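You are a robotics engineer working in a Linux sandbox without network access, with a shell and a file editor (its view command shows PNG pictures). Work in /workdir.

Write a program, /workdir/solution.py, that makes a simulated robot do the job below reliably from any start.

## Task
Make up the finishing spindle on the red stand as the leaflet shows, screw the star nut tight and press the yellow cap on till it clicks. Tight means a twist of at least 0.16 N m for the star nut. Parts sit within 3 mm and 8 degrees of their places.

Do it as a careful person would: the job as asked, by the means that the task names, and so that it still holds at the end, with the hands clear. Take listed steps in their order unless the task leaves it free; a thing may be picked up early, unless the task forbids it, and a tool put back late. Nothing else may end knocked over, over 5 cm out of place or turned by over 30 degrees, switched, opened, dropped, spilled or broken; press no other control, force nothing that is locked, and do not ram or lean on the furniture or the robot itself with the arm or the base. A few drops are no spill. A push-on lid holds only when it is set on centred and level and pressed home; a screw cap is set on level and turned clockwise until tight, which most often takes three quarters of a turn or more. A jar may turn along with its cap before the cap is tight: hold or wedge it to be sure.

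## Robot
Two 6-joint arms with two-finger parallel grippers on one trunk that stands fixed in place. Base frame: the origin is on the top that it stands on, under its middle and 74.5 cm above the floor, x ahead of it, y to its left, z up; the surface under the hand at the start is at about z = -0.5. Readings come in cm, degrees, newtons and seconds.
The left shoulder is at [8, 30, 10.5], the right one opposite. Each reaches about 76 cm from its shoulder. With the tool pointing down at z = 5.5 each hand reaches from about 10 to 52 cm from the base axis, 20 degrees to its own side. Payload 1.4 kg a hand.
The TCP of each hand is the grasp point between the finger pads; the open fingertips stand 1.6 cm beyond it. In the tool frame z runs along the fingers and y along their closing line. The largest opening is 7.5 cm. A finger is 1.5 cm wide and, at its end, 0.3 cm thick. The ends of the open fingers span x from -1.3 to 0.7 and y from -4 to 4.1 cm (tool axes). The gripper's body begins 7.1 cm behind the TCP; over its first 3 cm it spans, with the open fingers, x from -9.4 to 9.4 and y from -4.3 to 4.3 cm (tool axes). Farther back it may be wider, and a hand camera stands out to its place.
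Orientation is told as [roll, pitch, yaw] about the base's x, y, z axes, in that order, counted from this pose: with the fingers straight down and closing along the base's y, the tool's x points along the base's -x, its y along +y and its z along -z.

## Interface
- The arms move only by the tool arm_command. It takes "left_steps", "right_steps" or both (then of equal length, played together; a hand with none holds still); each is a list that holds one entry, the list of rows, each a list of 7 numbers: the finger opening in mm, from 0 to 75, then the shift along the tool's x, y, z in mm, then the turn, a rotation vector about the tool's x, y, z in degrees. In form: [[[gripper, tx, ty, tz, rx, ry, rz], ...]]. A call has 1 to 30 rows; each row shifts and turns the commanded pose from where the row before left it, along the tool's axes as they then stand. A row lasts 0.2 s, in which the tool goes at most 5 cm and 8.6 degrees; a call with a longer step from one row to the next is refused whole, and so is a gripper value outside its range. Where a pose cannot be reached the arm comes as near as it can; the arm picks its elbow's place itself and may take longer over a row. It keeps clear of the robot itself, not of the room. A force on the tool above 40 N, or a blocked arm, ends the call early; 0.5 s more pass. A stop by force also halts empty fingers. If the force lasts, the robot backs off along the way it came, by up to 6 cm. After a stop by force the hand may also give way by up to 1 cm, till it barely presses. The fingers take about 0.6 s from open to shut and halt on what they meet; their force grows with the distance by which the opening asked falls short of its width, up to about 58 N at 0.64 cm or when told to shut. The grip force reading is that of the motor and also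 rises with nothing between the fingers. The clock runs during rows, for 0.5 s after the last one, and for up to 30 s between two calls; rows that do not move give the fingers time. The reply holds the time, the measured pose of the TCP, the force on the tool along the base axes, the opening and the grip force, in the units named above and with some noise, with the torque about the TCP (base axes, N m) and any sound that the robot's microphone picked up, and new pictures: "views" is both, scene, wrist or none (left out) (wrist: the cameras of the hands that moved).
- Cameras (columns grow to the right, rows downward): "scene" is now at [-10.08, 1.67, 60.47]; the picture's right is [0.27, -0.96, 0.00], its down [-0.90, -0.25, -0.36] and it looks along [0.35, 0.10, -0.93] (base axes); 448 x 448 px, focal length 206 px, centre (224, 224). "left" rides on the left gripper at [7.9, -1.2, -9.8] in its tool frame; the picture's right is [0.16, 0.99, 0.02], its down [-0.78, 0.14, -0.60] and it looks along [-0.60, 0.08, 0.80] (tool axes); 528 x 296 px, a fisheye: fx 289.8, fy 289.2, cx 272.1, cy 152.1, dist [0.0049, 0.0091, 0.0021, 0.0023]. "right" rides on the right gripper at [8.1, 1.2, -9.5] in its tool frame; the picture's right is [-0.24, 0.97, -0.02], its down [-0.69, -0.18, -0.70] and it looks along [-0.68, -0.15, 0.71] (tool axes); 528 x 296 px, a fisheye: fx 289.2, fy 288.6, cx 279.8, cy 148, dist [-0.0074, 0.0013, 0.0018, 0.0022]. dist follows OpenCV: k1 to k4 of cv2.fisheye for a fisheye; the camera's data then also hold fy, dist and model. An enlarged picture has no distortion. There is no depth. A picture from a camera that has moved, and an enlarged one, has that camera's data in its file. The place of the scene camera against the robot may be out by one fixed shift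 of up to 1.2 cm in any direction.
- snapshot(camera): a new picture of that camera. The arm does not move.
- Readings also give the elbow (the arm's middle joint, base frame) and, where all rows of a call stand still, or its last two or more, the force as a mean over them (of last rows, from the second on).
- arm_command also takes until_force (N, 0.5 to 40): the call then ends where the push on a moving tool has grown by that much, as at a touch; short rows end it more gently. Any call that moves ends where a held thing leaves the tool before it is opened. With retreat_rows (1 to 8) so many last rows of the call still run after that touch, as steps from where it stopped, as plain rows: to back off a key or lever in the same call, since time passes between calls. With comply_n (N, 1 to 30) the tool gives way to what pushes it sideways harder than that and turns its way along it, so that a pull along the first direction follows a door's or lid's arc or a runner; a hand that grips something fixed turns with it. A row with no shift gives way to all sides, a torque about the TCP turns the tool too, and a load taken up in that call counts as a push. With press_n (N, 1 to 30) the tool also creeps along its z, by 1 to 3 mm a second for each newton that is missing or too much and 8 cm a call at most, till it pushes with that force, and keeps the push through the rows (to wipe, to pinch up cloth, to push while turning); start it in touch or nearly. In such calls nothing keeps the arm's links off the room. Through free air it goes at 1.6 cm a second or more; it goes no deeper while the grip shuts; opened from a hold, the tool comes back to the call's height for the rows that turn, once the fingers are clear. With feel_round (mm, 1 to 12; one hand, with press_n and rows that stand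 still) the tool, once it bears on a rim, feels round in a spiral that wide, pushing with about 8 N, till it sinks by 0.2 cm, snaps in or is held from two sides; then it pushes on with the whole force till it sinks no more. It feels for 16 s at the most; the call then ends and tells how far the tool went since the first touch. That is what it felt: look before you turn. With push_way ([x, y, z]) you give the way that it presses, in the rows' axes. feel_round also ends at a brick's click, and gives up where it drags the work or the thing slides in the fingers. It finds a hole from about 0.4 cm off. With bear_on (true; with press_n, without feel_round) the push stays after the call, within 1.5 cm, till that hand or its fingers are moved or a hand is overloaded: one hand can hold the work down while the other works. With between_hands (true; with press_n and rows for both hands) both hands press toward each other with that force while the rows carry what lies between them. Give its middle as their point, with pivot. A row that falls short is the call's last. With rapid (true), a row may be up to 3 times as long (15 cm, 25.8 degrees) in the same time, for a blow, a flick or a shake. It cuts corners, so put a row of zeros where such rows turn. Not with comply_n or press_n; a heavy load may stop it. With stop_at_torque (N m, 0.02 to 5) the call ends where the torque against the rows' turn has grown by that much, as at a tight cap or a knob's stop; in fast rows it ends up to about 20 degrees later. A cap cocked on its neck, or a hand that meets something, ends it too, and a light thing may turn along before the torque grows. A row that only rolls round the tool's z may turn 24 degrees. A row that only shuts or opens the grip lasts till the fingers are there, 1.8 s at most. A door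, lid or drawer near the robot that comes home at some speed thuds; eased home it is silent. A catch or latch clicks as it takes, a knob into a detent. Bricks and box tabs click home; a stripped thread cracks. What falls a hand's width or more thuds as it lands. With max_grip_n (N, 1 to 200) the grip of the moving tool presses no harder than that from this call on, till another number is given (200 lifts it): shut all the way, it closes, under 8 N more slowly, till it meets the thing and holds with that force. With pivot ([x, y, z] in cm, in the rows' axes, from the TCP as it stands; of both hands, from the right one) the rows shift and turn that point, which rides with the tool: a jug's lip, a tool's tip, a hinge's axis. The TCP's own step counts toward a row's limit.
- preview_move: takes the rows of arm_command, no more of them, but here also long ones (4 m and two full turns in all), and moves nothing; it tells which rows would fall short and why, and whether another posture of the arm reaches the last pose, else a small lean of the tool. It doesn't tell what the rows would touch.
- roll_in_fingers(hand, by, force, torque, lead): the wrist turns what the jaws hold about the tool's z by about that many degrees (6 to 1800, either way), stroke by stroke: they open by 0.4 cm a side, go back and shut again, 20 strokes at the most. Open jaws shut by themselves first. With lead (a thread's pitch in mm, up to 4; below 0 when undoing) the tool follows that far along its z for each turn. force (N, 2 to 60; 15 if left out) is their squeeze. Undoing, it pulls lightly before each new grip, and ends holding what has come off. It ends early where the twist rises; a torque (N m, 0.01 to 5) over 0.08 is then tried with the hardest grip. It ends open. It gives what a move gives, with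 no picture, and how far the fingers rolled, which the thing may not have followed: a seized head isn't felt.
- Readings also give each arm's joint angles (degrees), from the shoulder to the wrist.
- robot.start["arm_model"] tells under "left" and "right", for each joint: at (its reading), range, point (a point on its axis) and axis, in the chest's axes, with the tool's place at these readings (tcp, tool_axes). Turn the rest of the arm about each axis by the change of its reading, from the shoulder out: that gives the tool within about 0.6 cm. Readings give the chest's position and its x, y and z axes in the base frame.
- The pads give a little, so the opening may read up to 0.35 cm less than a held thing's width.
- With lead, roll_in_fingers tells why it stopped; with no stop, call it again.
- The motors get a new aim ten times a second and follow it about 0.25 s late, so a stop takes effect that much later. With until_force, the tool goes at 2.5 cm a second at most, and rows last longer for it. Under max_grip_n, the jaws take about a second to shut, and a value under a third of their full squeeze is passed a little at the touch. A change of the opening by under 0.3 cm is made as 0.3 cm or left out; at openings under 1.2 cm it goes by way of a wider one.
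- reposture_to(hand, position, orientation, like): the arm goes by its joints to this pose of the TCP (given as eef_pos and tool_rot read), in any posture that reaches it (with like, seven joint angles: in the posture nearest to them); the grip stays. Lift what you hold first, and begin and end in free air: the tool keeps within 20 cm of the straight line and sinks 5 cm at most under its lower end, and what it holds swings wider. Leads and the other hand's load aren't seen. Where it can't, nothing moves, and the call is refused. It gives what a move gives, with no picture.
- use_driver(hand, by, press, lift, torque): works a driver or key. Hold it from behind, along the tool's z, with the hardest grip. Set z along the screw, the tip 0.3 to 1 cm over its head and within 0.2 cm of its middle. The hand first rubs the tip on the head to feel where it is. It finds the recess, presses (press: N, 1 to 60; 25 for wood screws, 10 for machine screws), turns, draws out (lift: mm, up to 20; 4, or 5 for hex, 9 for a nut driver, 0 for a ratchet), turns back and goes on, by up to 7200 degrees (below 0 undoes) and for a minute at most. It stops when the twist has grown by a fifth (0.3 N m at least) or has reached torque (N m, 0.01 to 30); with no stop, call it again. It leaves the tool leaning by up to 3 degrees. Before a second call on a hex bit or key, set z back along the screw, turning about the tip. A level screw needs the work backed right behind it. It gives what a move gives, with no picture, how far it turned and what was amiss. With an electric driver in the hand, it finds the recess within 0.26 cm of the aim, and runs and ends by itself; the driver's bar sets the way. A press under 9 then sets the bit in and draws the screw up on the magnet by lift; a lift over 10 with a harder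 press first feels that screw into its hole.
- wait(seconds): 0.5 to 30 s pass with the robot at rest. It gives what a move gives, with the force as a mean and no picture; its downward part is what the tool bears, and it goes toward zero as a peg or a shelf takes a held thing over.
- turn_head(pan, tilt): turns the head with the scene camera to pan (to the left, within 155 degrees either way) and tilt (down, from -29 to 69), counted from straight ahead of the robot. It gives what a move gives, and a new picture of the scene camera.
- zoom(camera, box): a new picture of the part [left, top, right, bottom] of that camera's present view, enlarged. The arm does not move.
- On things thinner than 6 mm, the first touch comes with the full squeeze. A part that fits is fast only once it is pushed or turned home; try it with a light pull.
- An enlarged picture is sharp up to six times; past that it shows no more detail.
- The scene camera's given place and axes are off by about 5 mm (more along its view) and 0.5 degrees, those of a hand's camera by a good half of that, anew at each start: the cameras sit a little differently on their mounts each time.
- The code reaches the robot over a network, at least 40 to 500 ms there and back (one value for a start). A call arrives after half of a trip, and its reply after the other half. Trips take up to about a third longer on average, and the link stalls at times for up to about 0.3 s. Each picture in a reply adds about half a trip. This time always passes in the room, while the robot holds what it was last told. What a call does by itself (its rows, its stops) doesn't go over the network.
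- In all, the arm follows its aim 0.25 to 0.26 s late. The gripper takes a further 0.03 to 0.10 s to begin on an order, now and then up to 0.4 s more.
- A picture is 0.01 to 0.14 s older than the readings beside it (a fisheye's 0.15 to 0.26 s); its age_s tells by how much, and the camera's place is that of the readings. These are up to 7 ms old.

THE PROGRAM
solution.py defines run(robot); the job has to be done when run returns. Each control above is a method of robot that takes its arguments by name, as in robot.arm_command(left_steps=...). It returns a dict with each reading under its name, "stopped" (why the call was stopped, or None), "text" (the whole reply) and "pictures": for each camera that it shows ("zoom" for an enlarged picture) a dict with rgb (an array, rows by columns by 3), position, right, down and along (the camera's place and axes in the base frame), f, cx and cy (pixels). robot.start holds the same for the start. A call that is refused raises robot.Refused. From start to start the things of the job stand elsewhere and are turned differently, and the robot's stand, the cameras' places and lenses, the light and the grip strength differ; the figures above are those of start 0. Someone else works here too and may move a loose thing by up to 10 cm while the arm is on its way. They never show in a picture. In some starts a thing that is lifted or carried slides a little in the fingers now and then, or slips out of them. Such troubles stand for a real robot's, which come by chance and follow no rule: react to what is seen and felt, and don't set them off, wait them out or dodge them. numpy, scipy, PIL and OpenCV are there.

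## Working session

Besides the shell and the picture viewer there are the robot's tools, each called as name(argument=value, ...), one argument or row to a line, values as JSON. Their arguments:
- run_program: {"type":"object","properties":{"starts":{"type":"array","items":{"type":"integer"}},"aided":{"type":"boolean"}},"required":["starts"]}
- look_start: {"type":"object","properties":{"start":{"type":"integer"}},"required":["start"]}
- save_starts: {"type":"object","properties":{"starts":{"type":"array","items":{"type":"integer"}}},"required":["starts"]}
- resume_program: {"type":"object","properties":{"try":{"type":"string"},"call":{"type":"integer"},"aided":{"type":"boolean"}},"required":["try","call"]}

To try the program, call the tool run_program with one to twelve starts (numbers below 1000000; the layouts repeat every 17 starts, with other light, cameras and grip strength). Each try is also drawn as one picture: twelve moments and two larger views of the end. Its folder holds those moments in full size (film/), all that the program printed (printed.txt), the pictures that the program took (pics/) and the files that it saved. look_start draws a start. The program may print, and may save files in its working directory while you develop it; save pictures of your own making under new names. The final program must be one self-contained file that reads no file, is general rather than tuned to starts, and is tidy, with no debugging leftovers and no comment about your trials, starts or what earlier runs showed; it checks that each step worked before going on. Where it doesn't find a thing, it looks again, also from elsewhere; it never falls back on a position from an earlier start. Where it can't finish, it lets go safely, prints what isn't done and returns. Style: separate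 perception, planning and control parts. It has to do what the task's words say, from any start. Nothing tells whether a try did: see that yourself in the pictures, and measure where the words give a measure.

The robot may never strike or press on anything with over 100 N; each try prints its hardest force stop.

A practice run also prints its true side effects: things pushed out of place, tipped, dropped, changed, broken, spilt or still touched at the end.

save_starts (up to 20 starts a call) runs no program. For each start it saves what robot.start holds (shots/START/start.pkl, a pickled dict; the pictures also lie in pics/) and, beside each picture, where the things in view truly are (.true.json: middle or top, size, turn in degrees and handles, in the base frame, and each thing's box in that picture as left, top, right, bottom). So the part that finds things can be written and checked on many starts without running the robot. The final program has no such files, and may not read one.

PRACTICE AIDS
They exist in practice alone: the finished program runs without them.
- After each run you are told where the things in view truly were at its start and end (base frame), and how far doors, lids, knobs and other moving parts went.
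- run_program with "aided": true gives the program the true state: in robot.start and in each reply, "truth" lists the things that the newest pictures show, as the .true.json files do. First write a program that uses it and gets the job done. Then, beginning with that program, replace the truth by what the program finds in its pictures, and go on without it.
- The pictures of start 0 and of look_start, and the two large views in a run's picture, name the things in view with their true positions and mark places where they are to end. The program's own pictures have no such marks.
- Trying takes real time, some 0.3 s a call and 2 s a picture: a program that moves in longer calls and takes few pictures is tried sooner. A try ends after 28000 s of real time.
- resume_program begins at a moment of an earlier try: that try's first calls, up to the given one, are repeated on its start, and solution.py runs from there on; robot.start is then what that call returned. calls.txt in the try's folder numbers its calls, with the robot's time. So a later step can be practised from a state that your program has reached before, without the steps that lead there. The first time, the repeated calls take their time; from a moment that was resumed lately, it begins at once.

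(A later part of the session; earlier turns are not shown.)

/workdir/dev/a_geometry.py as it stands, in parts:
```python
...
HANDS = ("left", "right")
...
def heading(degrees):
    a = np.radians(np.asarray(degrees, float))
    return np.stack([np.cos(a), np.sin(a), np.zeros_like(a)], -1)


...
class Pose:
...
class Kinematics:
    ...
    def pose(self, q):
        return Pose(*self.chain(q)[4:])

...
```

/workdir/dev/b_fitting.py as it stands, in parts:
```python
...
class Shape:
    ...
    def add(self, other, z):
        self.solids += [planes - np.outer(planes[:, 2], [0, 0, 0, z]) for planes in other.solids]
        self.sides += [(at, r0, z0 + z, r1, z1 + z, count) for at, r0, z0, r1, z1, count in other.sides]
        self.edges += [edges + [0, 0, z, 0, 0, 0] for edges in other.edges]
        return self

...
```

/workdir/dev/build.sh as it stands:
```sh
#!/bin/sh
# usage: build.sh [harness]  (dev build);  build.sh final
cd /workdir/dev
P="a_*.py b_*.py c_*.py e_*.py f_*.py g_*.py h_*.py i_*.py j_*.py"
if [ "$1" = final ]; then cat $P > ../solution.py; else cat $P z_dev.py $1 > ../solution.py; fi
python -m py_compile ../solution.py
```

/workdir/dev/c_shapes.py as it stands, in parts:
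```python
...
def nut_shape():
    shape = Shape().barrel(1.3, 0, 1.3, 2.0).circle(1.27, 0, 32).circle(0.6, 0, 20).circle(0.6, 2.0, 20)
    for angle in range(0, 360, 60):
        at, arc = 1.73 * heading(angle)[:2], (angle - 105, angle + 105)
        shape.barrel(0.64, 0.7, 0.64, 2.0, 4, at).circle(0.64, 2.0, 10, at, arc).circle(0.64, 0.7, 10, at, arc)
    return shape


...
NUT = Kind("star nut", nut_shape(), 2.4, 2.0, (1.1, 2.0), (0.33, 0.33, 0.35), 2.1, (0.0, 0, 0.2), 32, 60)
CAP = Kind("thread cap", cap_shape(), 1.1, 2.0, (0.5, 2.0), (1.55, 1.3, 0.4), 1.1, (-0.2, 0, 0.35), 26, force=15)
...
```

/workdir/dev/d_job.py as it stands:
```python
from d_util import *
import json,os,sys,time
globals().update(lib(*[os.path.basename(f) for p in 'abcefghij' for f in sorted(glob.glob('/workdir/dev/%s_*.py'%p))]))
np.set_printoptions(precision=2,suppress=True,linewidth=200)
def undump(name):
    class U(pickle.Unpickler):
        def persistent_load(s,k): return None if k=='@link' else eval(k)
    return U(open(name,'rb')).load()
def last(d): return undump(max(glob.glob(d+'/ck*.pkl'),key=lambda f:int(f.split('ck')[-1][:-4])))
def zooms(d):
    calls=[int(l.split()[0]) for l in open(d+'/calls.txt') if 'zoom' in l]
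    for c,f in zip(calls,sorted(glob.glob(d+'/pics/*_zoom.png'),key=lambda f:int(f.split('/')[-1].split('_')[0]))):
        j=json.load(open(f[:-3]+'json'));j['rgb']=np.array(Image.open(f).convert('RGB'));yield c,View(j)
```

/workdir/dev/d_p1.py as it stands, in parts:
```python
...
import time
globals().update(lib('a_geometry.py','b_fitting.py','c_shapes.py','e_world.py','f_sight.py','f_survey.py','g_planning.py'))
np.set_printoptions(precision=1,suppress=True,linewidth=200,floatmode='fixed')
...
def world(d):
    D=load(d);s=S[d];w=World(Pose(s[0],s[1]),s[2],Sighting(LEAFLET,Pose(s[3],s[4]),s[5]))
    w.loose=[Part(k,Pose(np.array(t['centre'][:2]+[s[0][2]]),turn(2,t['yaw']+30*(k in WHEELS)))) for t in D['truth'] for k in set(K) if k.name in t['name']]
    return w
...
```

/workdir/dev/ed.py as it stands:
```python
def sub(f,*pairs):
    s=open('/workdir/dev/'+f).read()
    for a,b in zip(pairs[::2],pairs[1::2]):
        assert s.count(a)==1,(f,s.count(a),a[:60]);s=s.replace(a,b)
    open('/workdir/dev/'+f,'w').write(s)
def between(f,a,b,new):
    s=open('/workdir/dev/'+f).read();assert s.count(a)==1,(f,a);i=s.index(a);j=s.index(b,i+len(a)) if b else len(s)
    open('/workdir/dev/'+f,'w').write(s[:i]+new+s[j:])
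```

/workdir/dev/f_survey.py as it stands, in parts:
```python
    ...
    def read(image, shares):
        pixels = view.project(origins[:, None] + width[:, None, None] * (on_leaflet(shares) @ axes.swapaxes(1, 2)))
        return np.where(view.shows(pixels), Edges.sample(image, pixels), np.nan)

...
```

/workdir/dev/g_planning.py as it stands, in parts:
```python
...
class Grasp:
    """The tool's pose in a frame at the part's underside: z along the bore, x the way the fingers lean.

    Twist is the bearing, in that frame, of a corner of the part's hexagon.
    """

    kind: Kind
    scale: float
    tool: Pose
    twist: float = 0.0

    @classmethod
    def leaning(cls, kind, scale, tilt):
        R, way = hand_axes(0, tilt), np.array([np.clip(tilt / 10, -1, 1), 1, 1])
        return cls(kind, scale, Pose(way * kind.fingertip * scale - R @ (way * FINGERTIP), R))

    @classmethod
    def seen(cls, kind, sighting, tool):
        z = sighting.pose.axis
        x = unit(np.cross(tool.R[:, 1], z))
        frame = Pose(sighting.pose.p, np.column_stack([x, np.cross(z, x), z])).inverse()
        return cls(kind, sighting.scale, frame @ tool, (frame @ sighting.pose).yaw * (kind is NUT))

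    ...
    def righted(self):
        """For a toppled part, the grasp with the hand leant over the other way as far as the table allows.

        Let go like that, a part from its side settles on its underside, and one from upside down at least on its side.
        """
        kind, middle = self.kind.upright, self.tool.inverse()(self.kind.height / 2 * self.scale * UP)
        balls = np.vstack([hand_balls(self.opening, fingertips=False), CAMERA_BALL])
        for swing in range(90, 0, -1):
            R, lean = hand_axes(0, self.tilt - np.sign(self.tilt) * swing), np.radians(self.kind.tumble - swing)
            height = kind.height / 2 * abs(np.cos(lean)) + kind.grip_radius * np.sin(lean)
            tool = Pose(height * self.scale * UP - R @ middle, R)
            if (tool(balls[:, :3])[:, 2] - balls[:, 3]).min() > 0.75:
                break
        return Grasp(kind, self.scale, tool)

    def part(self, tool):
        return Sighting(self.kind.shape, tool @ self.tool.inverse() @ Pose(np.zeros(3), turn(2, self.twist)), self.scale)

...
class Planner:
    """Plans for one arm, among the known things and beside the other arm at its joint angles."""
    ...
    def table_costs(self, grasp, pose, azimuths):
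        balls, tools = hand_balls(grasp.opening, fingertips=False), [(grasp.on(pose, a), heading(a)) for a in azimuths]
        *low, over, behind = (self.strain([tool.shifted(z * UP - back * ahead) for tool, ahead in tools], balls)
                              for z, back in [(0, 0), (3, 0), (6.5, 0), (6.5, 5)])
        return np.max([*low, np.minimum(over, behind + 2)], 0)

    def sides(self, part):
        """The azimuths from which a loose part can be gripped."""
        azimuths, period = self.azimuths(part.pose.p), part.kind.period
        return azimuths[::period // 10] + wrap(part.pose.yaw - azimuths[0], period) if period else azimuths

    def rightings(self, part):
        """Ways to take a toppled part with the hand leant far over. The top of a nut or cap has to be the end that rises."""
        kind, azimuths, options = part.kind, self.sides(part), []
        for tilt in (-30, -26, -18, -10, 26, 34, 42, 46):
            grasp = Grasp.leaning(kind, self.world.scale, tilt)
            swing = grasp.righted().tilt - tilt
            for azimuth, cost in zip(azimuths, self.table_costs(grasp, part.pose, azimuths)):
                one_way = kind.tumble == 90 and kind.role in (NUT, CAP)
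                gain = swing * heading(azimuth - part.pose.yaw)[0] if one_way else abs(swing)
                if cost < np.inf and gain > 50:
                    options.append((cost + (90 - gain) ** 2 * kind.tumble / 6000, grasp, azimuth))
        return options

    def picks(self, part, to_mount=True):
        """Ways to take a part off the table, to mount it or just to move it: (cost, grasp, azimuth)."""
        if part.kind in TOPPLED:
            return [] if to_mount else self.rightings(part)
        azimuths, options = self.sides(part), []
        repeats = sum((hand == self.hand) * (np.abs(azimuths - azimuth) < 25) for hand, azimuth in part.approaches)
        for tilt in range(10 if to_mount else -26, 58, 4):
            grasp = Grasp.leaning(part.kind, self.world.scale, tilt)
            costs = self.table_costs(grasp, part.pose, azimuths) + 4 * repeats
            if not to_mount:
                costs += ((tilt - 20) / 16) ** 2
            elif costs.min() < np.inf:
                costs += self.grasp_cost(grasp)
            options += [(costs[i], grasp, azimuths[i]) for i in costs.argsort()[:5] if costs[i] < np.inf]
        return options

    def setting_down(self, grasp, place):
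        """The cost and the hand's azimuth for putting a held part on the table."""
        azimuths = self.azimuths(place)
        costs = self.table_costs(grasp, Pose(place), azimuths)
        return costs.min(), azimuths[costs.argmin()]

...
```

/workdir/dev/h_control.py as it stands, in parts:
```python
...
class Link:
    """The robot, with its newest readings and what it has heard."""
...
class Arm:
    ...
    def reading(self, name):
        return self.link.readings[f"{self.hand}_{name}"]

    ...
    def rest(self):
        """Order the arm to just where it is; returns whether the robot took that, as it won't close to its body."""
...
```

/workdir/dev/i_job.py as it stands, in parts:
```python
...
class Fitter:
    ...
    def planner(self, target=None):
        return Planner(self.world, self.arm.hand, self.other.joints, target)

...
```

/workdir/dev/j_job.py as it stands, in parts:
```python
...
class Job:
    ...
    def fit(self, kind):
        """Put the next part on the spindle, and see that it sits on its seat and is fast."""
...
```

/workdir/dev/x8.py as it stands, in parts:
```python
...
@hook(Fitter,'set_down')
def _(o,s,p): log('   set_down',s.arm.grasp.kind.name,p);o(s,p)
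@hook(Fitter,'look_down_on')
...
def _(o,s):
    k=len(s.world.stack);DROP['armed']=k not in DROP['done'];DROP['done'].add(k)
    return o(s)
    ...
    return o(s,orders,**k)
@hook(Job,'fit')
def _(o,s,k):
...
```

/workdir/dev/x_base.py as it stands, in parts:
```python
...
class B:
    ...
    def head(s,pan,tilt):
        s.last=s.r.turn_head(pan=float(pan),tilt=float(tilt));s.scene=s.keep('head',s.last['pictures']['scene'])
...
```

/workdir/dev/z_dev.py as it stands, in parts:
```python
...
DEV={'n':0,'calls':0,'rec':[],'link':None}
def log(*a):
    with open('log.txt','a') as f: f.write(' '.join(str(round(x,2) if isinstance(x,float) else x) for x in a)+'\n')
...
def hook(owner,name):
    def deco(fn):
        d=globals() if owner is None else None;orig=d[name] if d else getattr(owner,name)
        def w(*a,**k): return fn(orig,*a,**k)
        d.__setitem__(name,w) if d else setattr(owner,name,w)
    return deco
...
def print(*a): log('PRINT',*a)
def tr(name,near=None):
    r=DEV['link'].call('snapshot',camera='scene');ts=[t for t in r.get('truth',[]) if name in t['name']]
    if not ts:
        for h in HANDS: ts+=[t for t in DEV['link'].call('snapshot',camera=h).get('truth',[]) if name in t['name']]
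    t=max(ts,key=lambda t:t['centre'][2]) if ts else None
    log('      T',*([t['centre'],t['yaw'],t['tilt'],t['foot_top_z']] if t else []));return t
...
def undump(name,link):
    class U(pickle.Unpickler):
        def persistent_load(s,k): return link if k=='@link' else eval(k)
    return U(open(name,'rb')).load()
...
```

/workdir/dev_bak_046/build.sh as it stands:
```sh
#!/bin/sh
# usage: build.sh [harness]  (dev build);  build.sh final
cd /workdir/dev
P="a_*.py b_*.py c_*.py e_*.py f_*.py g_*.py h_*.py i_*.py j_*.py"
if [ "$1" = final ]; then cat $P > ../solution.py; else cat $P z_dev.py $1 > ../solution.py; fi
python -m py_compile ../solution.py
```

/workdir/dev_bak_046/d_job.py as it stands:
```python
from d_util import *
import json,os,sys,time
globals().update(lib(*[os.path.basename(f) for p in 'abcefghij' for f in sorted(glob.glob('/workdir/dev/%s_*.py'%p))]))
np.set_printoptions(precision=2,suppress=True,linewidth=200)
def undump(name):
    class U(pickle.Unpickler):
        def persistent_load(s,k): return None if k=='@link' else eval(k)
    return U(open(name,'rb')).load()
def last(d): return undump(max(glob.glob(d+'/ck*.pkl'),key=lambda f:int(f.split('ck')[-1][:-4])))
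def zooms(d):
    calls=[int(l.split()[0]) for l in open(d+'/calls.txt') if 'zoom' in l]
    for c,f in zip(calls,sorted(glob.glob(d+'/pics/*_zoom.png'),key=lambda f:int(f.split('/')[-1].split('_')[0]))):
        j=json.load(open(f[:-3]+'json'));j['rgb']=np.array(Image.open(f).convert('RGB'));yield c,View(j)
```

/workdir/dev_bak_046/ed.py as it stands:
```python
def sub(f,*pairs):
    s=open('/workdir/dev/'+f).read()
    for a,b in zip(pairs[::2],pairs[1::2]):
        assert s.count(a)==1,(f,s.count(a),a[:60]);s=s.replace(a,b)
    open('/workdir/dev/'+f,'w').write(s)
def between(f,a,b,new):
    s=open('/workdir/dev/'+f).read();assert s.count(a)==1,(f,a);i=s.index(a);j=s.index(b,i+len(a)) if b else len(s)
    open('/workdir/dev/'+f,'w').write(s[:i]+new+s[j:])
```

View /workdir/pics/m.png

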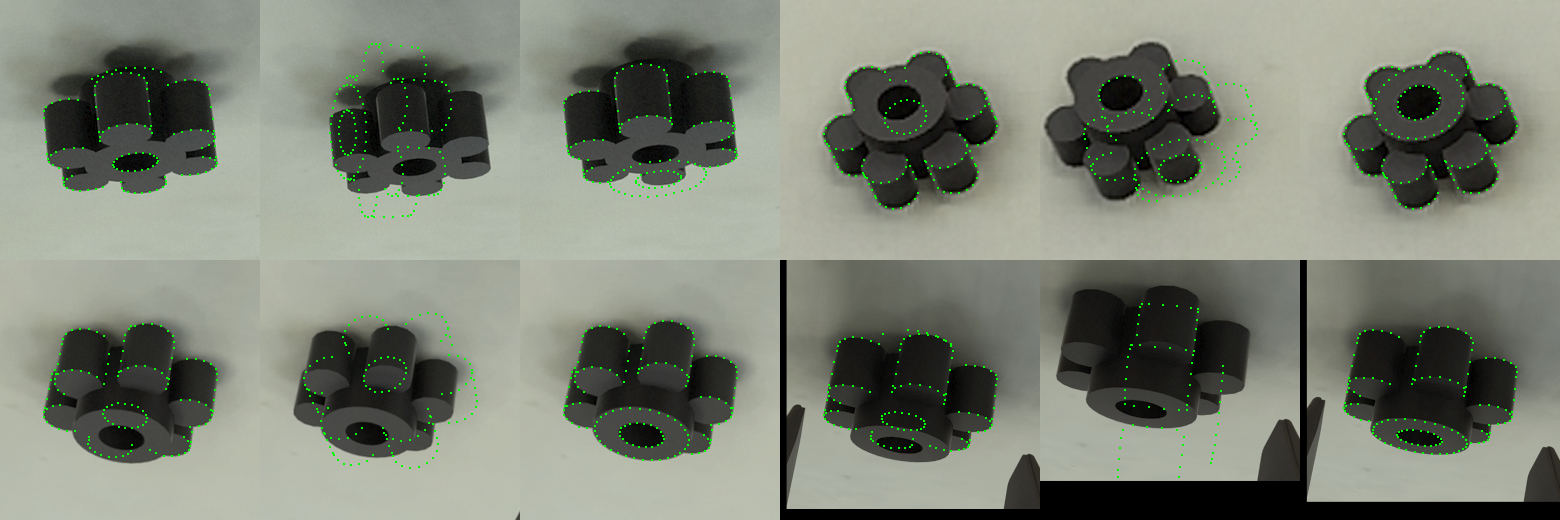

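```bash
cd /workdir && sed -i 's/.circle(1.27, 0, 32)/.circle(1.3, 0, 32)/' dev/c_shapes.py && cat > dev/x10.py <<'E'
import glob
@hook(Fitter,'set_down')
def _(o,s,p): log('   set_down',s.arm.grasp.kind.name,p,'tilt',s.arm.grasp.tilt);n=s.arm.grasp.kind.name;o(s,p);tr(n)
@hook(Fitter,'look_down_on')
def _(o,s,p): log('   hand scan',p);return o(s,p)
def run(robot):
    link=Link(robot);DEV['link']=link
    try:
        j=undump('/workdir/runs/046_start419/ck354.pkl',link);w=j.world
        j.surveyor.head.pan=None;w.last_place=None
        for f in j.fitters: f.arm.rest();f.arm.opening=f.arm.reading('grip_width')
        for k in j.order[len(w.stack):]: j.fit(k)
        print('is made up')
    except Exception: log(traceback.format_exc())
E
dev/build.sh x10.py; sed -n 372,382p runs/046_start419/calls.txt | cut -c1-100; ls runs/038_start309/ck*
```

```text
372 540.3 s reposture_to
373 544.1 s arm_command
374 544.9 s reposture_to
375 546.1 s arm_command
376 546.9 s reposture_to
377 553.7 s arm_command
378 554.9 s arm_command
379 555.0 s zoom
380 555.4 s zoom
381 555.8 s zoom
382 556.7 s preview_move
runs/038_start309/ck137.pkl
runs/038_start309/ck202.pkl
runs/038_start309/ck268.pkl
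runs/038_start309/ck332.pkl
runs/038_start309/ck408.pkl
runs/038_start309/ck482.pkl
runs/038_start309/ck664.pkl
runs/038_start309/ck70.pkl
```

resume_program(
  try="046_start419",
  call=378,
  aided=true,
)

```text
start 419: the program ran to its end; ended at 1235 s after 339 calls; force stops 0; side effects: none; picture: runs/047_start419/film.png
truly, at the start (base frame, cm): spindle flange middle [36.9, 15.6, -0.1], turned -109.0 degrees; scouring drum middle [25.7, -26.7, 1.3], turned 179.0 degrees; short spacer middle [11.0, -18.0, 0.1], turned -36.0 degrees; bristle wheel middle [39.4, 37.0, 1.3], turned -61.0 degrees; long spacer middle [29.7, 39.3, 0.5], turned -57.0 degrees; calico mop middle [23.1, -43.6, 1.3], turned 167.0 degrees; spindle flange middle [35.6, -11.0, -0.1], turned -19.0 degrees; star nut middle [25.3, 25.1, 0.4], turned -81.0 degrees; thread cap middle [13.7, 1.6, 0.4], turned 8.0 degrees; spindle leaflet middle [55.2, -14.6, 11.8], turned -83.0 degrees; burnishing wax tin middle [60.3, -51.4, 2.2], turned -123.0 degrees; sandal footbed middle [43.6, 70.2, 2.4], turned -6.0 degrees
truly, at the end (base frame, cm): spindle flange middle [25.0, -5.3, 2.8], turned -155.0 degrees; scouring drum middle [25.0, -5.2, 5.1], turned -96.0 degrees; bristle wheel middle [25.0, -5.3, 10.3], turned -157.0 degrees; long spacer middle [25.0, -5.3, 13.2], turned -141.0 degrees; calico mop middle [25.0, -5.3, 16.2], turned -155.0 degrees; spindle flange middle [25.0, -5.3, 18.5], turned -78.0 degrees; star nut middle [25.0, -5.3, 20.0], turned 113.0 degrees; thread cap middle [25.0, -5.3, 22.3], turned -16.0 degrees; spindle leaflet middle [55.2, -14.6, 11.8], turned -83.0 degrees
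```

```bash
cd /workdir && grep -n "close_up\|best_pick\|set_down\|  T \|PRINT\|NOTE\|heard\|on_spindle\|TWIST" runs/047_start419/log.txt | head -40 | cut -c1-150
```

```text
7:   close_up star nut [26.19 24.35 -0.49] yaw 39 like 0.12
12:   close_up star nut [35.4  22.95 -0.49] yaw 18 like 0.74 PROPPED [-0. -0.  1.]
13:NOTE toppled
14:   best_pick True
15:   best_pick False 3.16 left [35.4  22.95 -0.49] tilt 42.0 az -41.84
26:   set_down star nut [18.  17.  -0.5] tilt -40.0
31:      T [14.3, 14.3, 0.4] 144.0 0 [-0.5, 1.4]
37:   close_up star nut [18.  17.  -0.5] yaw 53 like 0.13
42:   close_up star nut [15.04 13.46 -0.49] yaw 24 like 0.73
43:   best_pick True 0.51 right [15.04 13.46 -0.49] tilt 34.0 az 84.47
80:   on_spindle star nut 1.4
94:   TWIST 0.07
280:   TWIST 0.64
286:   on_spindle star nut 0.3
293:   close_up thread cap [14.31  0.67 -0.63] yaw 60 like 0.90
294:   best_pick True 1.28 right [14.31  0.67 -0.63] tilt 34.0 az 74.83
295:   best_pick False
334:   on_spindle thread cap 0.7
345:    < 332 arm_command heard: snap
352:   on_spindle thread cap 0.6
353:PRINT is made up
```

```bash
cd /workdir && python - <<'E'
s=open('dev/x8.py').read()
s=s[:s.index("@hook(Job,'fit')")]
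s=s.replace("k=len(s.world.stack);DROP['armed']=k not in DROP['done'];DROP['done'].add(k)","k=len(s.world.stack);DROP[k]=DROP.get(k,0)+1;DROP['armed']=k>=7 and DROP[k]<=5")
s=s.replace("log('   set_down',s.arm.grasp.kind.name,p);o(s,p)","n=s.arm.grasp.kind.name;log('   set_down',n,p,'tilt',s.arm.grasp.tilt);o(s,p);tr(n)")
s+="Job.ATTEMPTS=11\n"
open('dev/x11.py','w').write(s)
E
dev/build.sh x11.py; cat ls.py; cat sl
```

```text
import sys,re,glob
for d in sys.argv[1:]:
    out=[];last=None
    for l in open(d+'/log.txt'):
        l=l.strip();o=None
        if l.startswith('====='): o='\n  '*0+'|'+l.split()[1][:3]+l.split()[-1][1:]
        elif l.startswith('best_pick'):
            w=l.split();o=('%s%s%.0f'%('' if w[1]=='True' else 'mv',w[3][0].upper(),float(w[2]))) if len(w)>2 else ('NONE' if w[1]=='True' else None)
        elif l.startswith('on_spindle'): o='h'+l.split()[-1]
        elif l.startswith('PRINT'): o='DONE' if 'is made up' in l else '[SLIP]' if 'left the tool' in l else '['+l[6:].replace('Setback: ','').replace('did not finish a move','')[:110]+']'
        elif l.startswith('TWIST'): o='T'+l.split()[1]
        elif l.startswith(('set_down','hand scan')): o=l.split()[0]
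        elif 'preview_move' in l: o='p' if 'short' in l else None
        elif l.startswith('<'):
            m=re.search(r'heard: \w+( \w+)?',l);o='(%s %s)'%(l.split()[1],m[0][7:]) if m else None
        elif l.startswith('NOTE'): o=l[5:]
        elif re.match(r'\w*(Error|Exception)',l): o='!!'+l[:150]
        if o: out.append(o)
    s=re.sub(r'(?<= )(p )+',lambda m:'p%d '%(len(m[0])//2),' '.join(out))
    s=re.sub(r'(hand ){2,}',lambda m:'hand%d '%(len(m[0])//5),s).replace(' [drop.] hNone','').replace(', ',',')
    print('#'+d.split('start')[1],s[:1300])
#!/bin/sh
grep -v "    cal \|every row\|CHECK" $1/log.txt | sed 's/hardest press of base.*so far: [0-9]* N//; s/stops so far: [0-9]*//; s/ lag \[.*\] [-+0]*//; s/; the commanded.*//; s/approached as far as the arm can//; s/  */ /g' | grep -v '^ < [0-9]* [a-z_]* *$' | grep -m1 -B${3:-5} -A${4:-5} -- "$2" | cut -c1-170 | head -70
```

run_program(
  starts=[408,409,411,413,415,416],
  aided=true,
)

```text
start 408: the program ran to its end; ended at 1649 s after 845 calls; force stops 0; side effects: none; picture: runs/048_start408/film.png
truly, at the start (base frame, cm): spindle flange middle [44.7, 37.1, -0.1], turned 48.0 degrees; scouring drum middle [-1.9, 17.0, 1.3], turned 95.0 degrees; short spacer middle [8.1, 14.9, 0.2], turned -50.0 degrees; bristle wheel middle [69.5, 25.7, 1.3], turned -54.0 degrees; long spacer middle [29.1, 31.2, 0.6], turned 152.0 degrees; calico mop middle [-12.7, -1.2, 1.3], turned -101.0 degrees; spindle flange middle [41.5, 2.8, -0.1], turned -140.0 degrees; star nut middle [32.1, 2.6, 0.5], turned -118.0 degrees; spindle leaflet middle [40.5, -13.8, 13.4], turned -170.0 degrees; valet box leaflet middle [37.9, -49.1, 13.4], turned 16.0 degrees
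truly, at the end (base frame, cm): spindle flange middle [30.8, 14.0, 2.7], turned 10.0 degrees; scouring drum middle [30.8, 14.0, 4.9], turned -115.0 degrees; bristle wheel middle [30.8, 14.1, 9.8], turned -57.0 degrees; long spacer middle [30.8, 14.1, 12.6], turned 101.0 degrees; calico mop middle [30.8, 14.1, 15.5], turned -57.0 degrees; spindle flange middle [30.9, 14.1, 17.6], turned -179.0 degrees; star nut middle [30.8, 14.0, 19.0], turned 58.0 degrees; spindle leaflet middle [40.5, -13.8, 13.4], turned -170.0 degrees; valet box leaflet middle [37.9, -49.1, 13.4], turned 16.0 degrees

start 409: the program ran to its end; ended at 1785 s after 992 calls; force stops 0; side effects: none; picture: runs/048_start409/film.png
truly, at the start (base frame, cm): spindle flange middle [47.2, 22.3, 0.1], turned -164.0 degrees; scouring drum middle [19.5, -25.4, 1.6], turned 175.0 degrees; short spacer middle [15.3, 22.3, 0.4], turned 17.0 degrees; bristle wheel middle [25.7, -49.4, 1.6], turned -74.0 degrees; long spacer middle [11.5, -8.4, 0.8], turned 55.0 degrees; calico mop middle [18.9, 37.1, 1.6], turned -89.0 degrees; spindle flange middle [33.1, -21.9, 0.1], turned 42.0 degrees; star nut middle [36.5, 20.0, 0.7], turned 122.0 degrees; thread cap middle [28.6, 11.3, 0.7], turned -34.0 degrees; spindle leaflet middle [57.5, -5.9, 13.0], turned -86.0 degrees; burnishing wax tin middle [59.6, -53.8, 2.7], turned -147.0 degrees; sandal footbed middle [43.0, 70.5, 2.8], turned -6.0 degrees
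truly, at the end (base frame, cm): spindle flange middle [25.5, -4.5, 3.0], turned 151.0 degrees; scouring drum middle [25.5, -4.5, 5.3], turned -156.0 degrees; bristle wheel middle [25.5, -4.4, 10.4], turned 25.0 degrees; calico mop middle [25.5, -4.4, 16.2], turned 144.0 degrees; spindle flange middle [25.6, -4.4, 18.4], turned 90.0 degrees; star nut middle [25.5, -4.4, 19.9], turned 130.0 degrees; thread cap middle [66.3, 48.1, 0.8], turned 60.0 degrees

start 411: the program ran to its end; ended at 1462 s after 828 calls; force stops 0; side effects: none; picture: runs/048_start411/film.png
truly, at the start (base frame, cm): spindle flange middle [14.4, 11.5, -0.3], turned -82.0 degrees; scouring drum middle [14.7, -7.6, 1.1], turned -62.0 degrees; short spacer middle [37.2, 21.5, -0.1], turned -72.0 degrees; bristle wheel middle [14.1, 54.7, 1.1], turned -75.0 degrees; long spacer middle [25.3, 27.2, 0.3], turned -38.0 degrees; calico mop middle [29.7, -31.8, 1.1], turned -121.0 degrees; spindle flange middle [31.2, -8.8, -0.3], turned -137.0 degrees; star nut middle [32.8, -0.8, 0.2], turned 54.0 degrees; thread cap middle [31.5, 38.3, 0.2], turned 164.0 degrees; spindle leaflet middle [58.4, 19.2, 12.5], turned -93.0 degrees; burnishing wax tin middle [55.2, -39.5, 2.2], turned -132.0 degrees; oddments tray middle [13.5, -62.0, 0.4], turned -129.0 degrees
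truly, at the end (base frame, cm): spindle flange middle [26.6, 11.9, 17.4], turned -114.0 degrees; scouring drum middle [26.6, 11.9, 4.7], turned -36.0 degrees; short spacer middle [26.6, 11.8, 7.1], turned -113.0 degrees; bristle wheel middle [26.6, 11.8, 9.6], turned -157.0 degrees; long spacer middle [26.6, 11.8, 12.4], turned -23.0 degrees; calico mop middle [26.6, 11.9, 15.2], turned -37.0 degrees; star nut middle [26.6, 11.9, 18.8], turned 6.0 degrees; thread cap middle [43.6, -4.9, 0.3], turned 83.0 degrees; spindle leaflet middle [58.7, 19.2, 12.5], turned -93.0 degrees; burnishing wax tin middle [55.2, -39.5, 2.2], turned -132.0 degrees

start 413: the program ran to its end; ended at 1080 s after 670 calls; force stops 0; side effects: none; picture: runs/048_start413/film.png
truly, at the start (base frame, cm): spindle flange middle [29.4, 16.0, -0.3], turned -117.0 degrees; scouring drum middle [16.6, -18.2, 1.1], turned 147.0 degrees; short spacer middle [38.3, 3.2, 0.0], turned 30.0 degrees; bristle wheel middle [38.9, -48.4, 1.1], turned -119.0 degrees; long spacer middle [30.5, -27.1, 0.4], turned -43.0 degrees; calico mop middle [29.1, 32.1, 1.1], turned -6.0 degrees; spindle flange middle [9.8, -9.1, -0.3], turned 32.0 degrees; star nut middle [41.6, -21.3, 0.3], turned 107.0 degrees; thread cap middle [8.2, 9.8, 0.3], turned -66.0 degrees; spindle leaflet middle [58.4, 0.0, 11.6], turned -94.0 degrees; sandal footbed middle [30.8, 65.5, 2.4], turned 4.0 degrees; sole cement tin middle [76.2, 54.4, 4.5], turned 73.0 degrees
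truly, at the end (base frame, cm): spindle flange middle [26.7, -11.6, 2.5], turned -148.0 degrees; scouring drum middle [26.8, -11.6, 4.6], turned 154.0 degrees; short spacer middle [26.8, -11.7, 7.0], turned 8.0 degrees; bristle wheel middle [26.7, -11.6, 9.5], turned -26.0 degrees; calico mop middle [26.8, -11.6, 15.0], turned -86.0 degrees; spindle flange middle [26.8, -11.6, 17.2], turned -33.0 degrees; star nut middle [61.1, -35.9, 1.3], turned -96.0 degrees; thread cap middle [8.2, 9.8, 0.3], turned -66.0 degrees

start 415: the program ran to its end; ended at 882 s after 578 calls; force stops 0; side effects: none; picture: runs/048_start415/film.png
truly, at the start (base frame, cm): spindle flange middle [28.4, 22.8, -0.6], turned 51.0 degrees; scouring drum middle [8.3, -13.9, 0.9], turned -34.0 degrees; short spacer middle [26.1, -2.9, -0.3], turned 73.0 degrees; bristle wheel middle [33.4, 54.1, 0.9], turned 117.0 degrees; long spacer middle [31.0, 37.4, 0.1], turned 122.0 degrees; calico mop middle [32.4, -14.4, 0.9], turned 32.0 degrees; spindle flange middle [36.5, 0.7, -0.6], turned 21.0 degrees; star nut middle [16.9, 2.7, 0.0], turned -111.0 degrees; thread cap middle [23.1, 34.7, 0.0], turned 27.0 degrees; spindle leaflet middle [59.7, 15.8, 12.2], turned -106.0 degrees; burnishing wax tin middle [65.7, -46.8, 2.1], turned -134.0 degrees
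truly, at the end (base frame, cm): spindle flange middle [28.4, 10.9, 17.5], turned 99.0 degrees; scouring drum middle [28.4, 10.9, 4.5], turned 25.0 degrees; bristle wheel middle [28.4, 10.9, 9.5], turned 25.0 degrees; long spacer middle [28.4, 10.9, 12.4], turned 61.0 degrees; calico mop middle [28.4, 10.9, 15.3], turned 25.0 degrees; spindle flange middle [28.4, 11.0, 2.3], turned 48.0 degrees; star nut middle [55.2, -32.5, 1.1], turned -171.0 degrees; thread cap middle [23.1, 34.7, 0.0], turned 27.0 degrees; spindle leaflet middle [59.7, 15.8, 12.2], turned -106.0 degrees

start 416: the program ran to its end; ended at 1723 s after 975 calls; force stops 0; side effects: none; picture: runs/048_start416/film.png
truly, at the start (base frame, cm): spindle flange middle [29.2, 10.6, 0.1], turned -155.0 degrees; scouring drum middle [30.3, -54.7, 1.6], turned -59.0 degrees; short spacer middle [13.4, -23.6, 0.4], turned -166.0 degrees; bristle wheel middle [24.4, 37.4, 1.6], turned -35.0 degrees; long spacer middle [16.4, 4.7, 0.8], turned -21.0 degrees; calico mop middle [31.8, -36.4, 1.6], turned 51.0 degrees; spindle flange middle [30.7, -23.0, 0.1], turned 117.0 degrees; star nut middle [32.8, 1.1, 0.7], turned 81.0 degrees; thread cap middle [12.0, 11.8, 0.7], turned 90.0 degrees; spindle leaflet middle [55.6, -3.9, 12.4], turned -102.0 degrees; sandal footbed middle [43.4, 61.0, 2.8], turned 11.0 degrees; burnishing wax tin middle [58.5, -57.3, 2.7], turned -135.0 degrees; jute platform middle [41.0, 72.8, 1.8], turned 11.0 degrees
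truly, at the end (base frame, cm): spindle flange middle [26.1, -9.0, 3.1], turned 174.0 degrees; scouring drum middle [26.0, -8.9, 5.4], turned 26.0 degrees; bristle wheel middle [26.1, -8.9, 10.5], turned -94.0 degrees; calico mop middle [26.1, -9.0, 16.4], turned 147.0 degrees; spindle flange middle [26.1, -9.0, 18.6], turned 155.0 degrees; star nut middle [26.1, -8.9, 20.1], turned 91.0 degrees; thread cap middle [56.2, -29.0, 0.8], turned 14.0 degrees; sandal footbed middle [43.4, 61.0, 2.8], turned 11.0 degrees
```

```bash
cd /workdir && sed -i 's/s\[:1300\]/s[s.find(os.environ.get("FROM","")):][:1300]/; s/import sys,re,glob/import sys,re,glob,os/' ls.py && FROM='|sta' python ls.py runs/048_*
```

```text
#408 |sta660 L7 (383 thud) DROP[28,-1,30]> [36,3,0]/0 L12 mvL1 (413 thud) DROP[32,6,30]> [54,8,0]/180 toppled NONE mvL5 set_down toppled NONE mvL12 set_down L0 DROP[58,20,8]> [60,24,0]/0 L0 DROP[53,24,19]> [58,24,0]/0 L0 (546 thud) DROP[32,15,26]> [50,2,0]/0 L6 h1.3 T0.03 T0.83 h0.2 |thr1570 L1 (817 thud) DROP[21,3,23]> [26,-5,1]/135 toppled hand NONE [the thread cap is out of reach.] hNone NONE [the thread cap is out of reach.] hNone NONE [the thread cap is out of reach.] hNone NONE [the thread cap is out of reach.] hNone NONE [the thread cap is out of reach.] hNone NONE [the thread cap is out of reach.] hNone NONE [the thread cap is out of reach.] hNone NONE [the thread cap is out of reach.] hNone NONE [the thread cap is out of reach.] hNone NONE [the thread cap is out of reach.] hNone [The spindle is not made up: the thread cap could not be put on; still to be fitted: thread cap.]
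#409 |sta575 L0 DROP[36,9,13]> [39,16,1]/0 L0 (396 thud) DROP[29,-1,27]> [45,-8,1]/0 hand2 toppled toppled toppled toppled toppled toppled toppled toppled toppled toppled hand R0 (511 thud) DROP[34,-8,30]> toppled NONE mvR7 set_down toppled NONE p2 mvL6 set_down R0 DROP[19,7,21]> [14,9,1]/0 R0 (623 thud) DROP[26,-3,27]> [36,3,1]/0 L4 h1.2 T0.06 T0.55 h0.2 |thr1588 L1 DROP[30,10,8]> [25,13,1]/180 toppled NONE mvL6 set_down toppled NONE mvR6 set_down R1 (953 thud) DROP[28,0,32]> [66,48,1]/90 hand2 toppled NONE [the thread cap is out of reach.] hNone toppled NONE [the thread cap is out of reach.] hNone toppled NONE [the thread cap is out of reach.] hNone toppled NONE [the thread cap is out of reach.] hNone toppled NONE [the thread cap is out of reach.] hNone toppled NONE [the thread cap is out of reach.] hNone toppled NONE [the thread cap is out of reach.] hNone toppled NONE [the thread cap is out of reach.] hNone toppled NONE [the thread cap is out of reach.] hNone [The spindle is not made up: the thread cap could not be put on; still to be fitted: thread cap.]
#411 |sta556 R1 (361 thud) DROP[33,0,23]> hand NONE mvL6 set_down [the left arm : out of reach.] set_down hNone toppled NONE mvL6 set_down L0 DROP[24,-3,16]> [21,-8,0]/0 L0 DROP[26,0,19]> [22,-7,0]/0 L1 (509 thud) DROP[25,11,25]> [16,6,0]/0 p1 R7 (538 thud) DROP[22,4,31]> [20,1,0]/0 R1 h1.2 T0.06 T0.54 h0.1 |thr1397 L1 (787 thud) DROP[25,12,25]> [44,-5,0]/90 hand2 toppled NONE [the thread cap is out of reach.] hNone toppled NONE [the thread cap is out of reach.] hNone toppled NONE [the thread cap is out of reach.] hNone toppled NONE [the thread cap is out of reach.] hNone toppled NONE [the thread cap is out of reach.] hNone toppled NONE [the thread cap is out of reach.] hNone toppled NONE [the thread cap is out of reach.]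 hNone toppled NONE [the thread cap is out of reach.] hNone toppled NONE [the thread cap is out of reach.] hNone toppled NONE [the thread cap is out of reach.] hNone [The spindle is not made up: the thread cap could not be put on; still to be fitted: thread cap.]
#413 |sta543 R1 (371 thud) DROP[38,-7,26]> hand NONE mvL3 set_down propped R0 DROP[27,15,12]> [22,17,0]/0 R0 (457 thud) DROP[34,-4,32]> [48,3,0]/0 L7 (489 thud) DROP[34,5,32]> hand2 toppled toppled toppled toppled toppled toppled toppled toppled toppled toppled hand NONE mvR4 set_down R1 (626 thud) DROP[26,-12,29]> [19,-35,0]/180 toppled NONE mvR7 set_down toppled NONE [the star nut is out of reach.] hNone toppled NONE [the star nut is out of reach.] hNone toppled NONE [the star nut is out of reach.] hNone toppled NONE [the star nut is out of reach.] hNone toppled NONE [the star nut is out of reach.] hNone toppled NONE [the star nut is out of reach.] hNone [The spindle is not made up: the star nut could not be put on; still to be fitted: star nut,thread cap.]
#415 |sta498 L0 (376 thud) DROP[12,4,30]> [18,-19,0]/0 L2 [the star nut is not where it was seen.] hNone L3 (423 thud) DROP[33,3,31]> [55,-32,1]/90 toppled hand2 toppled toppled toppled toppled toppled toppled toppled toppled toppled toppled NONE [the star nut is out of reach.] hNone toppled NONE [the star nut is out of reach.] hNone toppled NONE [the star nut is out of reach.] hNone toppled NONE [the star nut is out of reach.] hNone toppled NONE [the star nut is out of reach.] hNone toppled NONE [the star nut is out of reach.] hNone toppled NONE [the star nut is out of reach.] hNone toppled NONE [the star nut is out of reach.] hNone [The spindle is not made up: the star nut could not be put on; still to be fitted: star nut,thread cap.]
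#416 |sta667 L4 (444 thud) DROP[35,5,31]> [42,-7,1]/0 hand L3 DROP[40,-5,13]> [42,-7,1]/0 hand L1 (512 thud) DROP[30,-2,30]> [38,-14,1]/0 hand R3 (544 thud) DROP[41,-16,32]> [36,-18,1]/0 hand R3 (576 thud) DROP[31,-22,29]> [36,-14,1]/0 hand NONE mvR9 set_down R1 h1.4 T0.09 T0.71 h0.2 |thr1532 R2 DROP[17,7,17]> [12,7,1]/180 toppled NONE mvR6 set_down toppled NONE mvR6 set_down R1 (948 thud) DROP[32,-25,29]> [56,-29,1]/87 toppled NONE [the thread cap is out of reach.] hNone toppled NONE [the thread cap is out of reach.] hNone toppled NONE [the thread cap is out of reach.] hNone toppled NONE [the thread cap is out of reach.] hNone toppled NONE [the thread cap is out of reach.] hNone toppled NONE [the thread cap is out of reach.] hNone toppled NONE [the thread cap is out of reach.] hNone toppled NONE [the thread cap is out of reach.] hNone toppled NONE [the thread cap is out of reach.] hNone [The spindle is not made up: the thread cap could not be put on; still to be fitted: thread cap.]
```

```bash
cd /workdir && python - <<'E'
import glob,re
n=0;seen=set()
for f in sorted(glob.glob('runs/0[2-4]*/log.txt')):
    L=open(f).read().split('\n');cur=None
    if sum(l.startswith('=====') for l in L)>=8: seen.add(f.split('start')[1])
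    for i,l in enumerate(L):
        if l.startswith('====='): cur=l[6:-5]
        if l.lstrip().startswith('<') and 'left the tool' in l:
            m=next((x for x in L[i:i+8] if ' grip #' in x),'');print(f[5:-8],cur,m[m.find('['):m.find(']')+1],'thud' in ''.join(L[i:i+3]))
print(len(seen))
E
```

```text
023_start5 bristle wheel  False
025_start14 None  False
025_start14 None  False
031_start16 bristle wheel  True
035_start105 bristle wheel [20.04 13.31 27.99] True
035_start114 scouring drum [36.91 -9.78 16.35] False
035_start114 calico mop [ 41.8  -41.4    5.86] False
035_start114 calico mop [ 44.19 -27.62  15.78] True
037_start110 calico mop [18.04 -4.95 29.79] False
037_start117 flang [ 35.12 -12.73  11.21] False
037_start117 flange [ 34.35 -16.69  14.39] False
037_start117 star nut [38.76 44.51 12.58] False
037_start205 bristle wheel [ 30.25 -43.29   9.76] False
038_start302 flange [ 21.07 -13.9   20.36] True
038_start304 scouring drum [ 21.29 -22.93  11.45] False
038_start304 bristle wheel [23.13  9.91  7.95] False
038_start305 flang [ 27.89 -18.54  19.33] True
045_start309 star nut  [26.37 11.33 21.26] False
046_start413 flange [26.79 -9.85 18.51] False
046_start419 star nut [29.88 17.44 13.71] False
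048_start408 calico mop [-14.18   0.28   7.3 ] False
048_start416 bristle wheel [30.61 19.53 17.75] True
048_start416 bristle wheel [28.61 20.79  9.64] False
35
```

```bash
cd /workdir && for s in 408 409 411 413 416; do echo $s; grep "set_down\|  T " runs/048_start$s/log.txt | sed 's/  */ /g' | paste - - | cut -c1-140; done; grep -h "close_up star nut.*PROPPED" runs/048_start4{09,13,15}/log.txt | sed 's/.*like //; s/ PROP.*//' | tr '\n' ' '; ./sl runs/048_start415 'not where' 6 6;  ./sl runs/048_start411 'did not finish a move: out' 12 3
```

```text
408
 set_down star nut [34. 33. -0.05] tilt -40.0	 T [35.9, 33.3, 1.6] 0.0 90 [-0.5, 3.6]
 set_down star nut [62. 25. -0.05] tilt 48.0	 T [61.8, 24.4, 0.5] 78.0 0 [-0.5, 1.4]
409
 set_down star nut [ 18. -21. -0.16] tilt -40.0	 T [17.9, -21.2, 1.8] -145.0 90 [-1.2, 4.9]
 set_down star nut [14. 9. -0.16] tilt -37.0	 T [14.4, 9.1, 0.7] -150.0 0 [-0.3, 1.7]
 set_down thread cap [14. 13. -0.09] tilt -35.0	 T [14.5, 12.8, 0.8] -86.0 90 [-0.6, 2.2]
 set_down thread cap [ 38. -33. -0.09] tilt -35.0	 T [37.7, -33.0, 0.7] 48.0 0 [-0.3, 1.7]
411
 set_down star nut [18. -7. -0.11] tilt -40.0	 set_down star nut [38. 29. -0.11] tilt -40.0
 T [39.3, 29.3, 1.3] -1.0 90 [-1.7, 4.3]	 set_down star nut [18. -7. -0.11] tilt 47.0
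 T [19.1, -8.3, 0.2] -69.0 0 [-0.7, 1.2]	
413
 set_down star nut [18. 17. -0.11] tilt -40.0	 T [21.5, 18.8, 0.3] 120.0 0 [-0.7, 1.2]
 set_down star nut [ 30. -41. -0.19] tilt -40.0	 T [28.4, -45.6, 0.3] 57.0 0 [-0.7, 1.2]
 set_down star nut [ 62. -37. -0.23] tilt 50.0	 T [61.1, -35.9, 1.3] -96.0 90 [-1.5, 4.2]
416
 set_down short spacer [30. 11. 0.25] tilt -22.34	 T [30.8, 10.8, 0.4] -7.0 0 [-0.3, 1.1]
 set_down star nut [ 30. -29. 0.03] tilt -5.37	 T [31.2, -29.0, 0.7] 3.0 0 [-0.3, 1.7]
 set_down thread cap [ 26. -41. 0.03] tilt -35.0	 T [27.7, -41.8, 0.8] -4.0 90 [-0.4, 2.0]
 set_down thread cap [ 34. -25. 0.03] tilt -35.0	 T [35.1, -25.1, 0.7] 26.0 0 [-0.3, 1.7]
0.36 0.30 0.24 0.31 0.39 0.28 0.25 0.36 0.34 0.33 0.61 0.65 0.74 0.28 0.26 0.46 0.24 0.26 0.23 0.29 0.25 0.30 0.30 0.75 0.66 0.66 0.65 0.65 0.66 0.65 0.25 0.29 0.33 0.22 0.27 0.25 0.35 0.27 0.30 0.26 0.60 0.60 0.61 0.59 0.60 0.60 0.60 0.61  best_pick False
 l grip #388 t544 [31.78 34.34 35.59] miss [-0.21 -0.25 0.31] g 5.84
 l swing #392 t555 [ 19.35 -15.21 9.18] miss [-0.28 -0.22 1.17] g 5.84
 sight 142 #393 off [-0.03 -0.3 -0.03] lean [0.44 0.45] yaw 54.9 (0.5) sup 0.77
 l move #394 t558 [ 16.26 -18.97 2.42] miss [-0.54 0.18 -0.98] g 5.84
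 sight 143 #395 off [-1.12 -0.12 0.12] lean [0.85 1.51] yaw 54.8 (-0.1) sup 0.25
PRINT Setback: the star nut is not where it was seen.
 l move #397 t561 [ 16.1 -18.84 5.32] miss [-0.04 0.18 -0.26] g 5.84
 l swing #400 t572 [31.65 34.61 35.71] miss [-0.34 0.03 0.43] g 5.84
 sight 144 on spindle [-0.4 -0.47 -0.77] lean [ 0.93 -1.27] sup 0.14 like 0.11
 on_spindle star nut None
 sight 145 #403 off [-0. 0. -0.] lean [ 0.04 -0.03] yaw 34.3 (4.3) sup 0.75
 sight 146 #403 off [ 0.98 -0.78 -2.61] lean [ 0.28 -0.29] yaw 34.3 (-4.6) sup 0.76
 l swing #381 t617 [41.57 22.39 7.92] miss [-0.41 -0.05 -0.42] g 6.3
 sight 138 #382 off [ 0.31 -0.67 -0.08] lean [-0.67 0.28] yaw 5.8 (-1.2) sup 0.68
 l move #383 t622 [45.77 17.93 4.12] miss [ 0.62 -0.04 0.55] g 6.3
 sight 139 #384 off [ 0.14 -0.1 -0.02] lean [-0.64 0.18] yaw 5.7 (-0.1) sup 0.70
 l move #385 t623 [45.25 17.81 2.4 ] miss [-0.04 -0.06 0.05] g 6.3
 l settle #385 t623 [45.25 17.81 2.4 ] miss [-0.04 -0.06 0.05] g 6.3
 l move #386 t625 [45.62 17.72 2.22] miss [ 0.32 -0.15 0.68] g 6.29
 l grip #387 t626 [45.47 17.75 1.67] miss [ 0.18 -0.11 0.12] g 4.4
 l move #388 t628 [45.04 17.83 3.74] miss [-0.25 -0.04 -0.81] g 4.4
 set_down star nut [18. -7. -0.11] tilt -40.0
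 l swing #392 t643 [17.19 -7.27 7.71] miss [-0.07 -0.02 -0.04] g 4.4
 < 393 arm_command left hand out of reach, : row 8 (row 8: the arm would meet the robot's body; short by 0.4 cm and 0.0 degrees)
PRINT Setback: the left arm did not finish a move: out of reach.
 l move #396 t649 [17.49 -7.29 8.77] miss [ 0.13 0.06 -0.13] g 4.4
 set_down star nut [38. 29. -0.11] tilt -40.0
 l swing #401 t667 [37.84 29.65 7.58] miss [-0.2 -0.13 -0.16] g 4.4
```

```bash
cd /workdir && python - <<'E'
import sys;sys.path.insert(0,'/workdir/dev')
from ed import *
sub('g_planning.py','''    Twist is the bearing, in that frame, of a corner of the part's hexagon.
''','''    Twist is the bearing, in that frame, of a corner of the part's hexagon.
    A sequel is a grasp that has to be possible from the same side once the part is set down.
''','''    twist: float = 0.0
''','''    twist: float = 0.0
    sequel: "Grasp" = None
''','''        return Grasp(kind, self.scale, tool)
''','''        return Grasp(kind, self.scale, tool, sequel=self if self.kind.tumble == 180 else None)
''','''        costs = self.table_costs(grasp, Pose(place), azimuths)
''','''        costs = sum(self.table_costs(hold, Pose(place), azimuths) for hold in (grasp, grasp.sequel) if hold)
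''')
between('g_planning.py','    def rightings(self, part):','    def picks(','''    def rightings(self, part):
        """Ways to take a toppled part, best with the hand leant far over so that the top of a nut or cap will rise."""
        kind, azimuths, options = part.kind, self.sides(part), []
        one_way = kind.tumble == 90 and kind.role in (NUT, CAP)
        for tilt in range(-30, 51, 4):
            grasp = Grasp.leaning(kind, self.world.scale, tilt)
            swing = grasp.righted().tilt - tilt
            gains = swing * heading(azimuths - part.pose.yaw)[:, 0] if one_way else abs(swing)
            costs = self.table_costs(grasp, part.pose, azimuths) + (90 - gains) ** 2 * kind.tumble / 6000
            options += [(cost, grasp, azimuth) for cost, azimuth in zip(costs, azimuths) if cost < np.inf]
        return options

''')
E
cd dev; python - <<'E'
from d_job import *
for n in (408,409,411,413,415,416):
    j=last('../runs/048_start%d'%n);w=j.world
    for p in w.loose:
        if p.kind.upright:
            t=time.time();o=sorted([(c,f.arm.hand,round(g.tilt),round(a)) for f in j.fitters for c,g,a in f.planner(p).picks(p,False)])
            print(n,p.kind.name,p.kind.tumble,p.pose.p,round(p.pose.yaw),len(o),o[:1],'%.1f'%(time.time()-t))
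E
```

```text
Traceback (most recent call last):
  File "<stdin>", line 6, in <module>
  File "sol", line 1572, in planner
  File "sol", line 1427, in joints
  File "sol", line 1416, in motors
  File "sol", line 1413, in reading
AttributeError: 'NoneType' object has no attribute 'readings'
```

```bash
cd /workdir/dev; python - <<'E'
from d_job import *
for n in (408,409,411,413,415,416):
    j=last('../runs/048_start%d'%n);w=j.world
    for p in w.loose:
        if p.kind.upright:
            t=time.time();o=sorted([(round(c),h,round(g.tilt),round(a)) for h in HANDS for c,g,a in Planner(w,h,None,p).picks(p,False)])
            print(n,p.kind.name,p.kind.tumble,p.pose.p,round(p.pose.yaw),len(o),o[:1],'%.1f'%(time.time()-t))
E
```

```text
408 thread cap 90 [25.36 -4.39 -0.04] 145 3 [(12, 'right', -30, 145)] 0.1
409 thread cap 90 [66.62 48.87 -0.12] -30 0 [] 0.1
411 thread cap 90 [42.97 -4.6  -0.19] -6 14 [(295, 'right', 14, -6)] 0.1
413 star nut 90 [ 62.01 -35.88  -0.23] -5 7 [(358, 'right', 26, -5)] 0.1
415 star nut 90 [ 53.73 -32.91  -0.42] -82 11 [(361, 'right', -14, 98)] 0.1
416 thread cap 90 [ 56.21 -29.45   0.05] 112 0 [] 0.1
```

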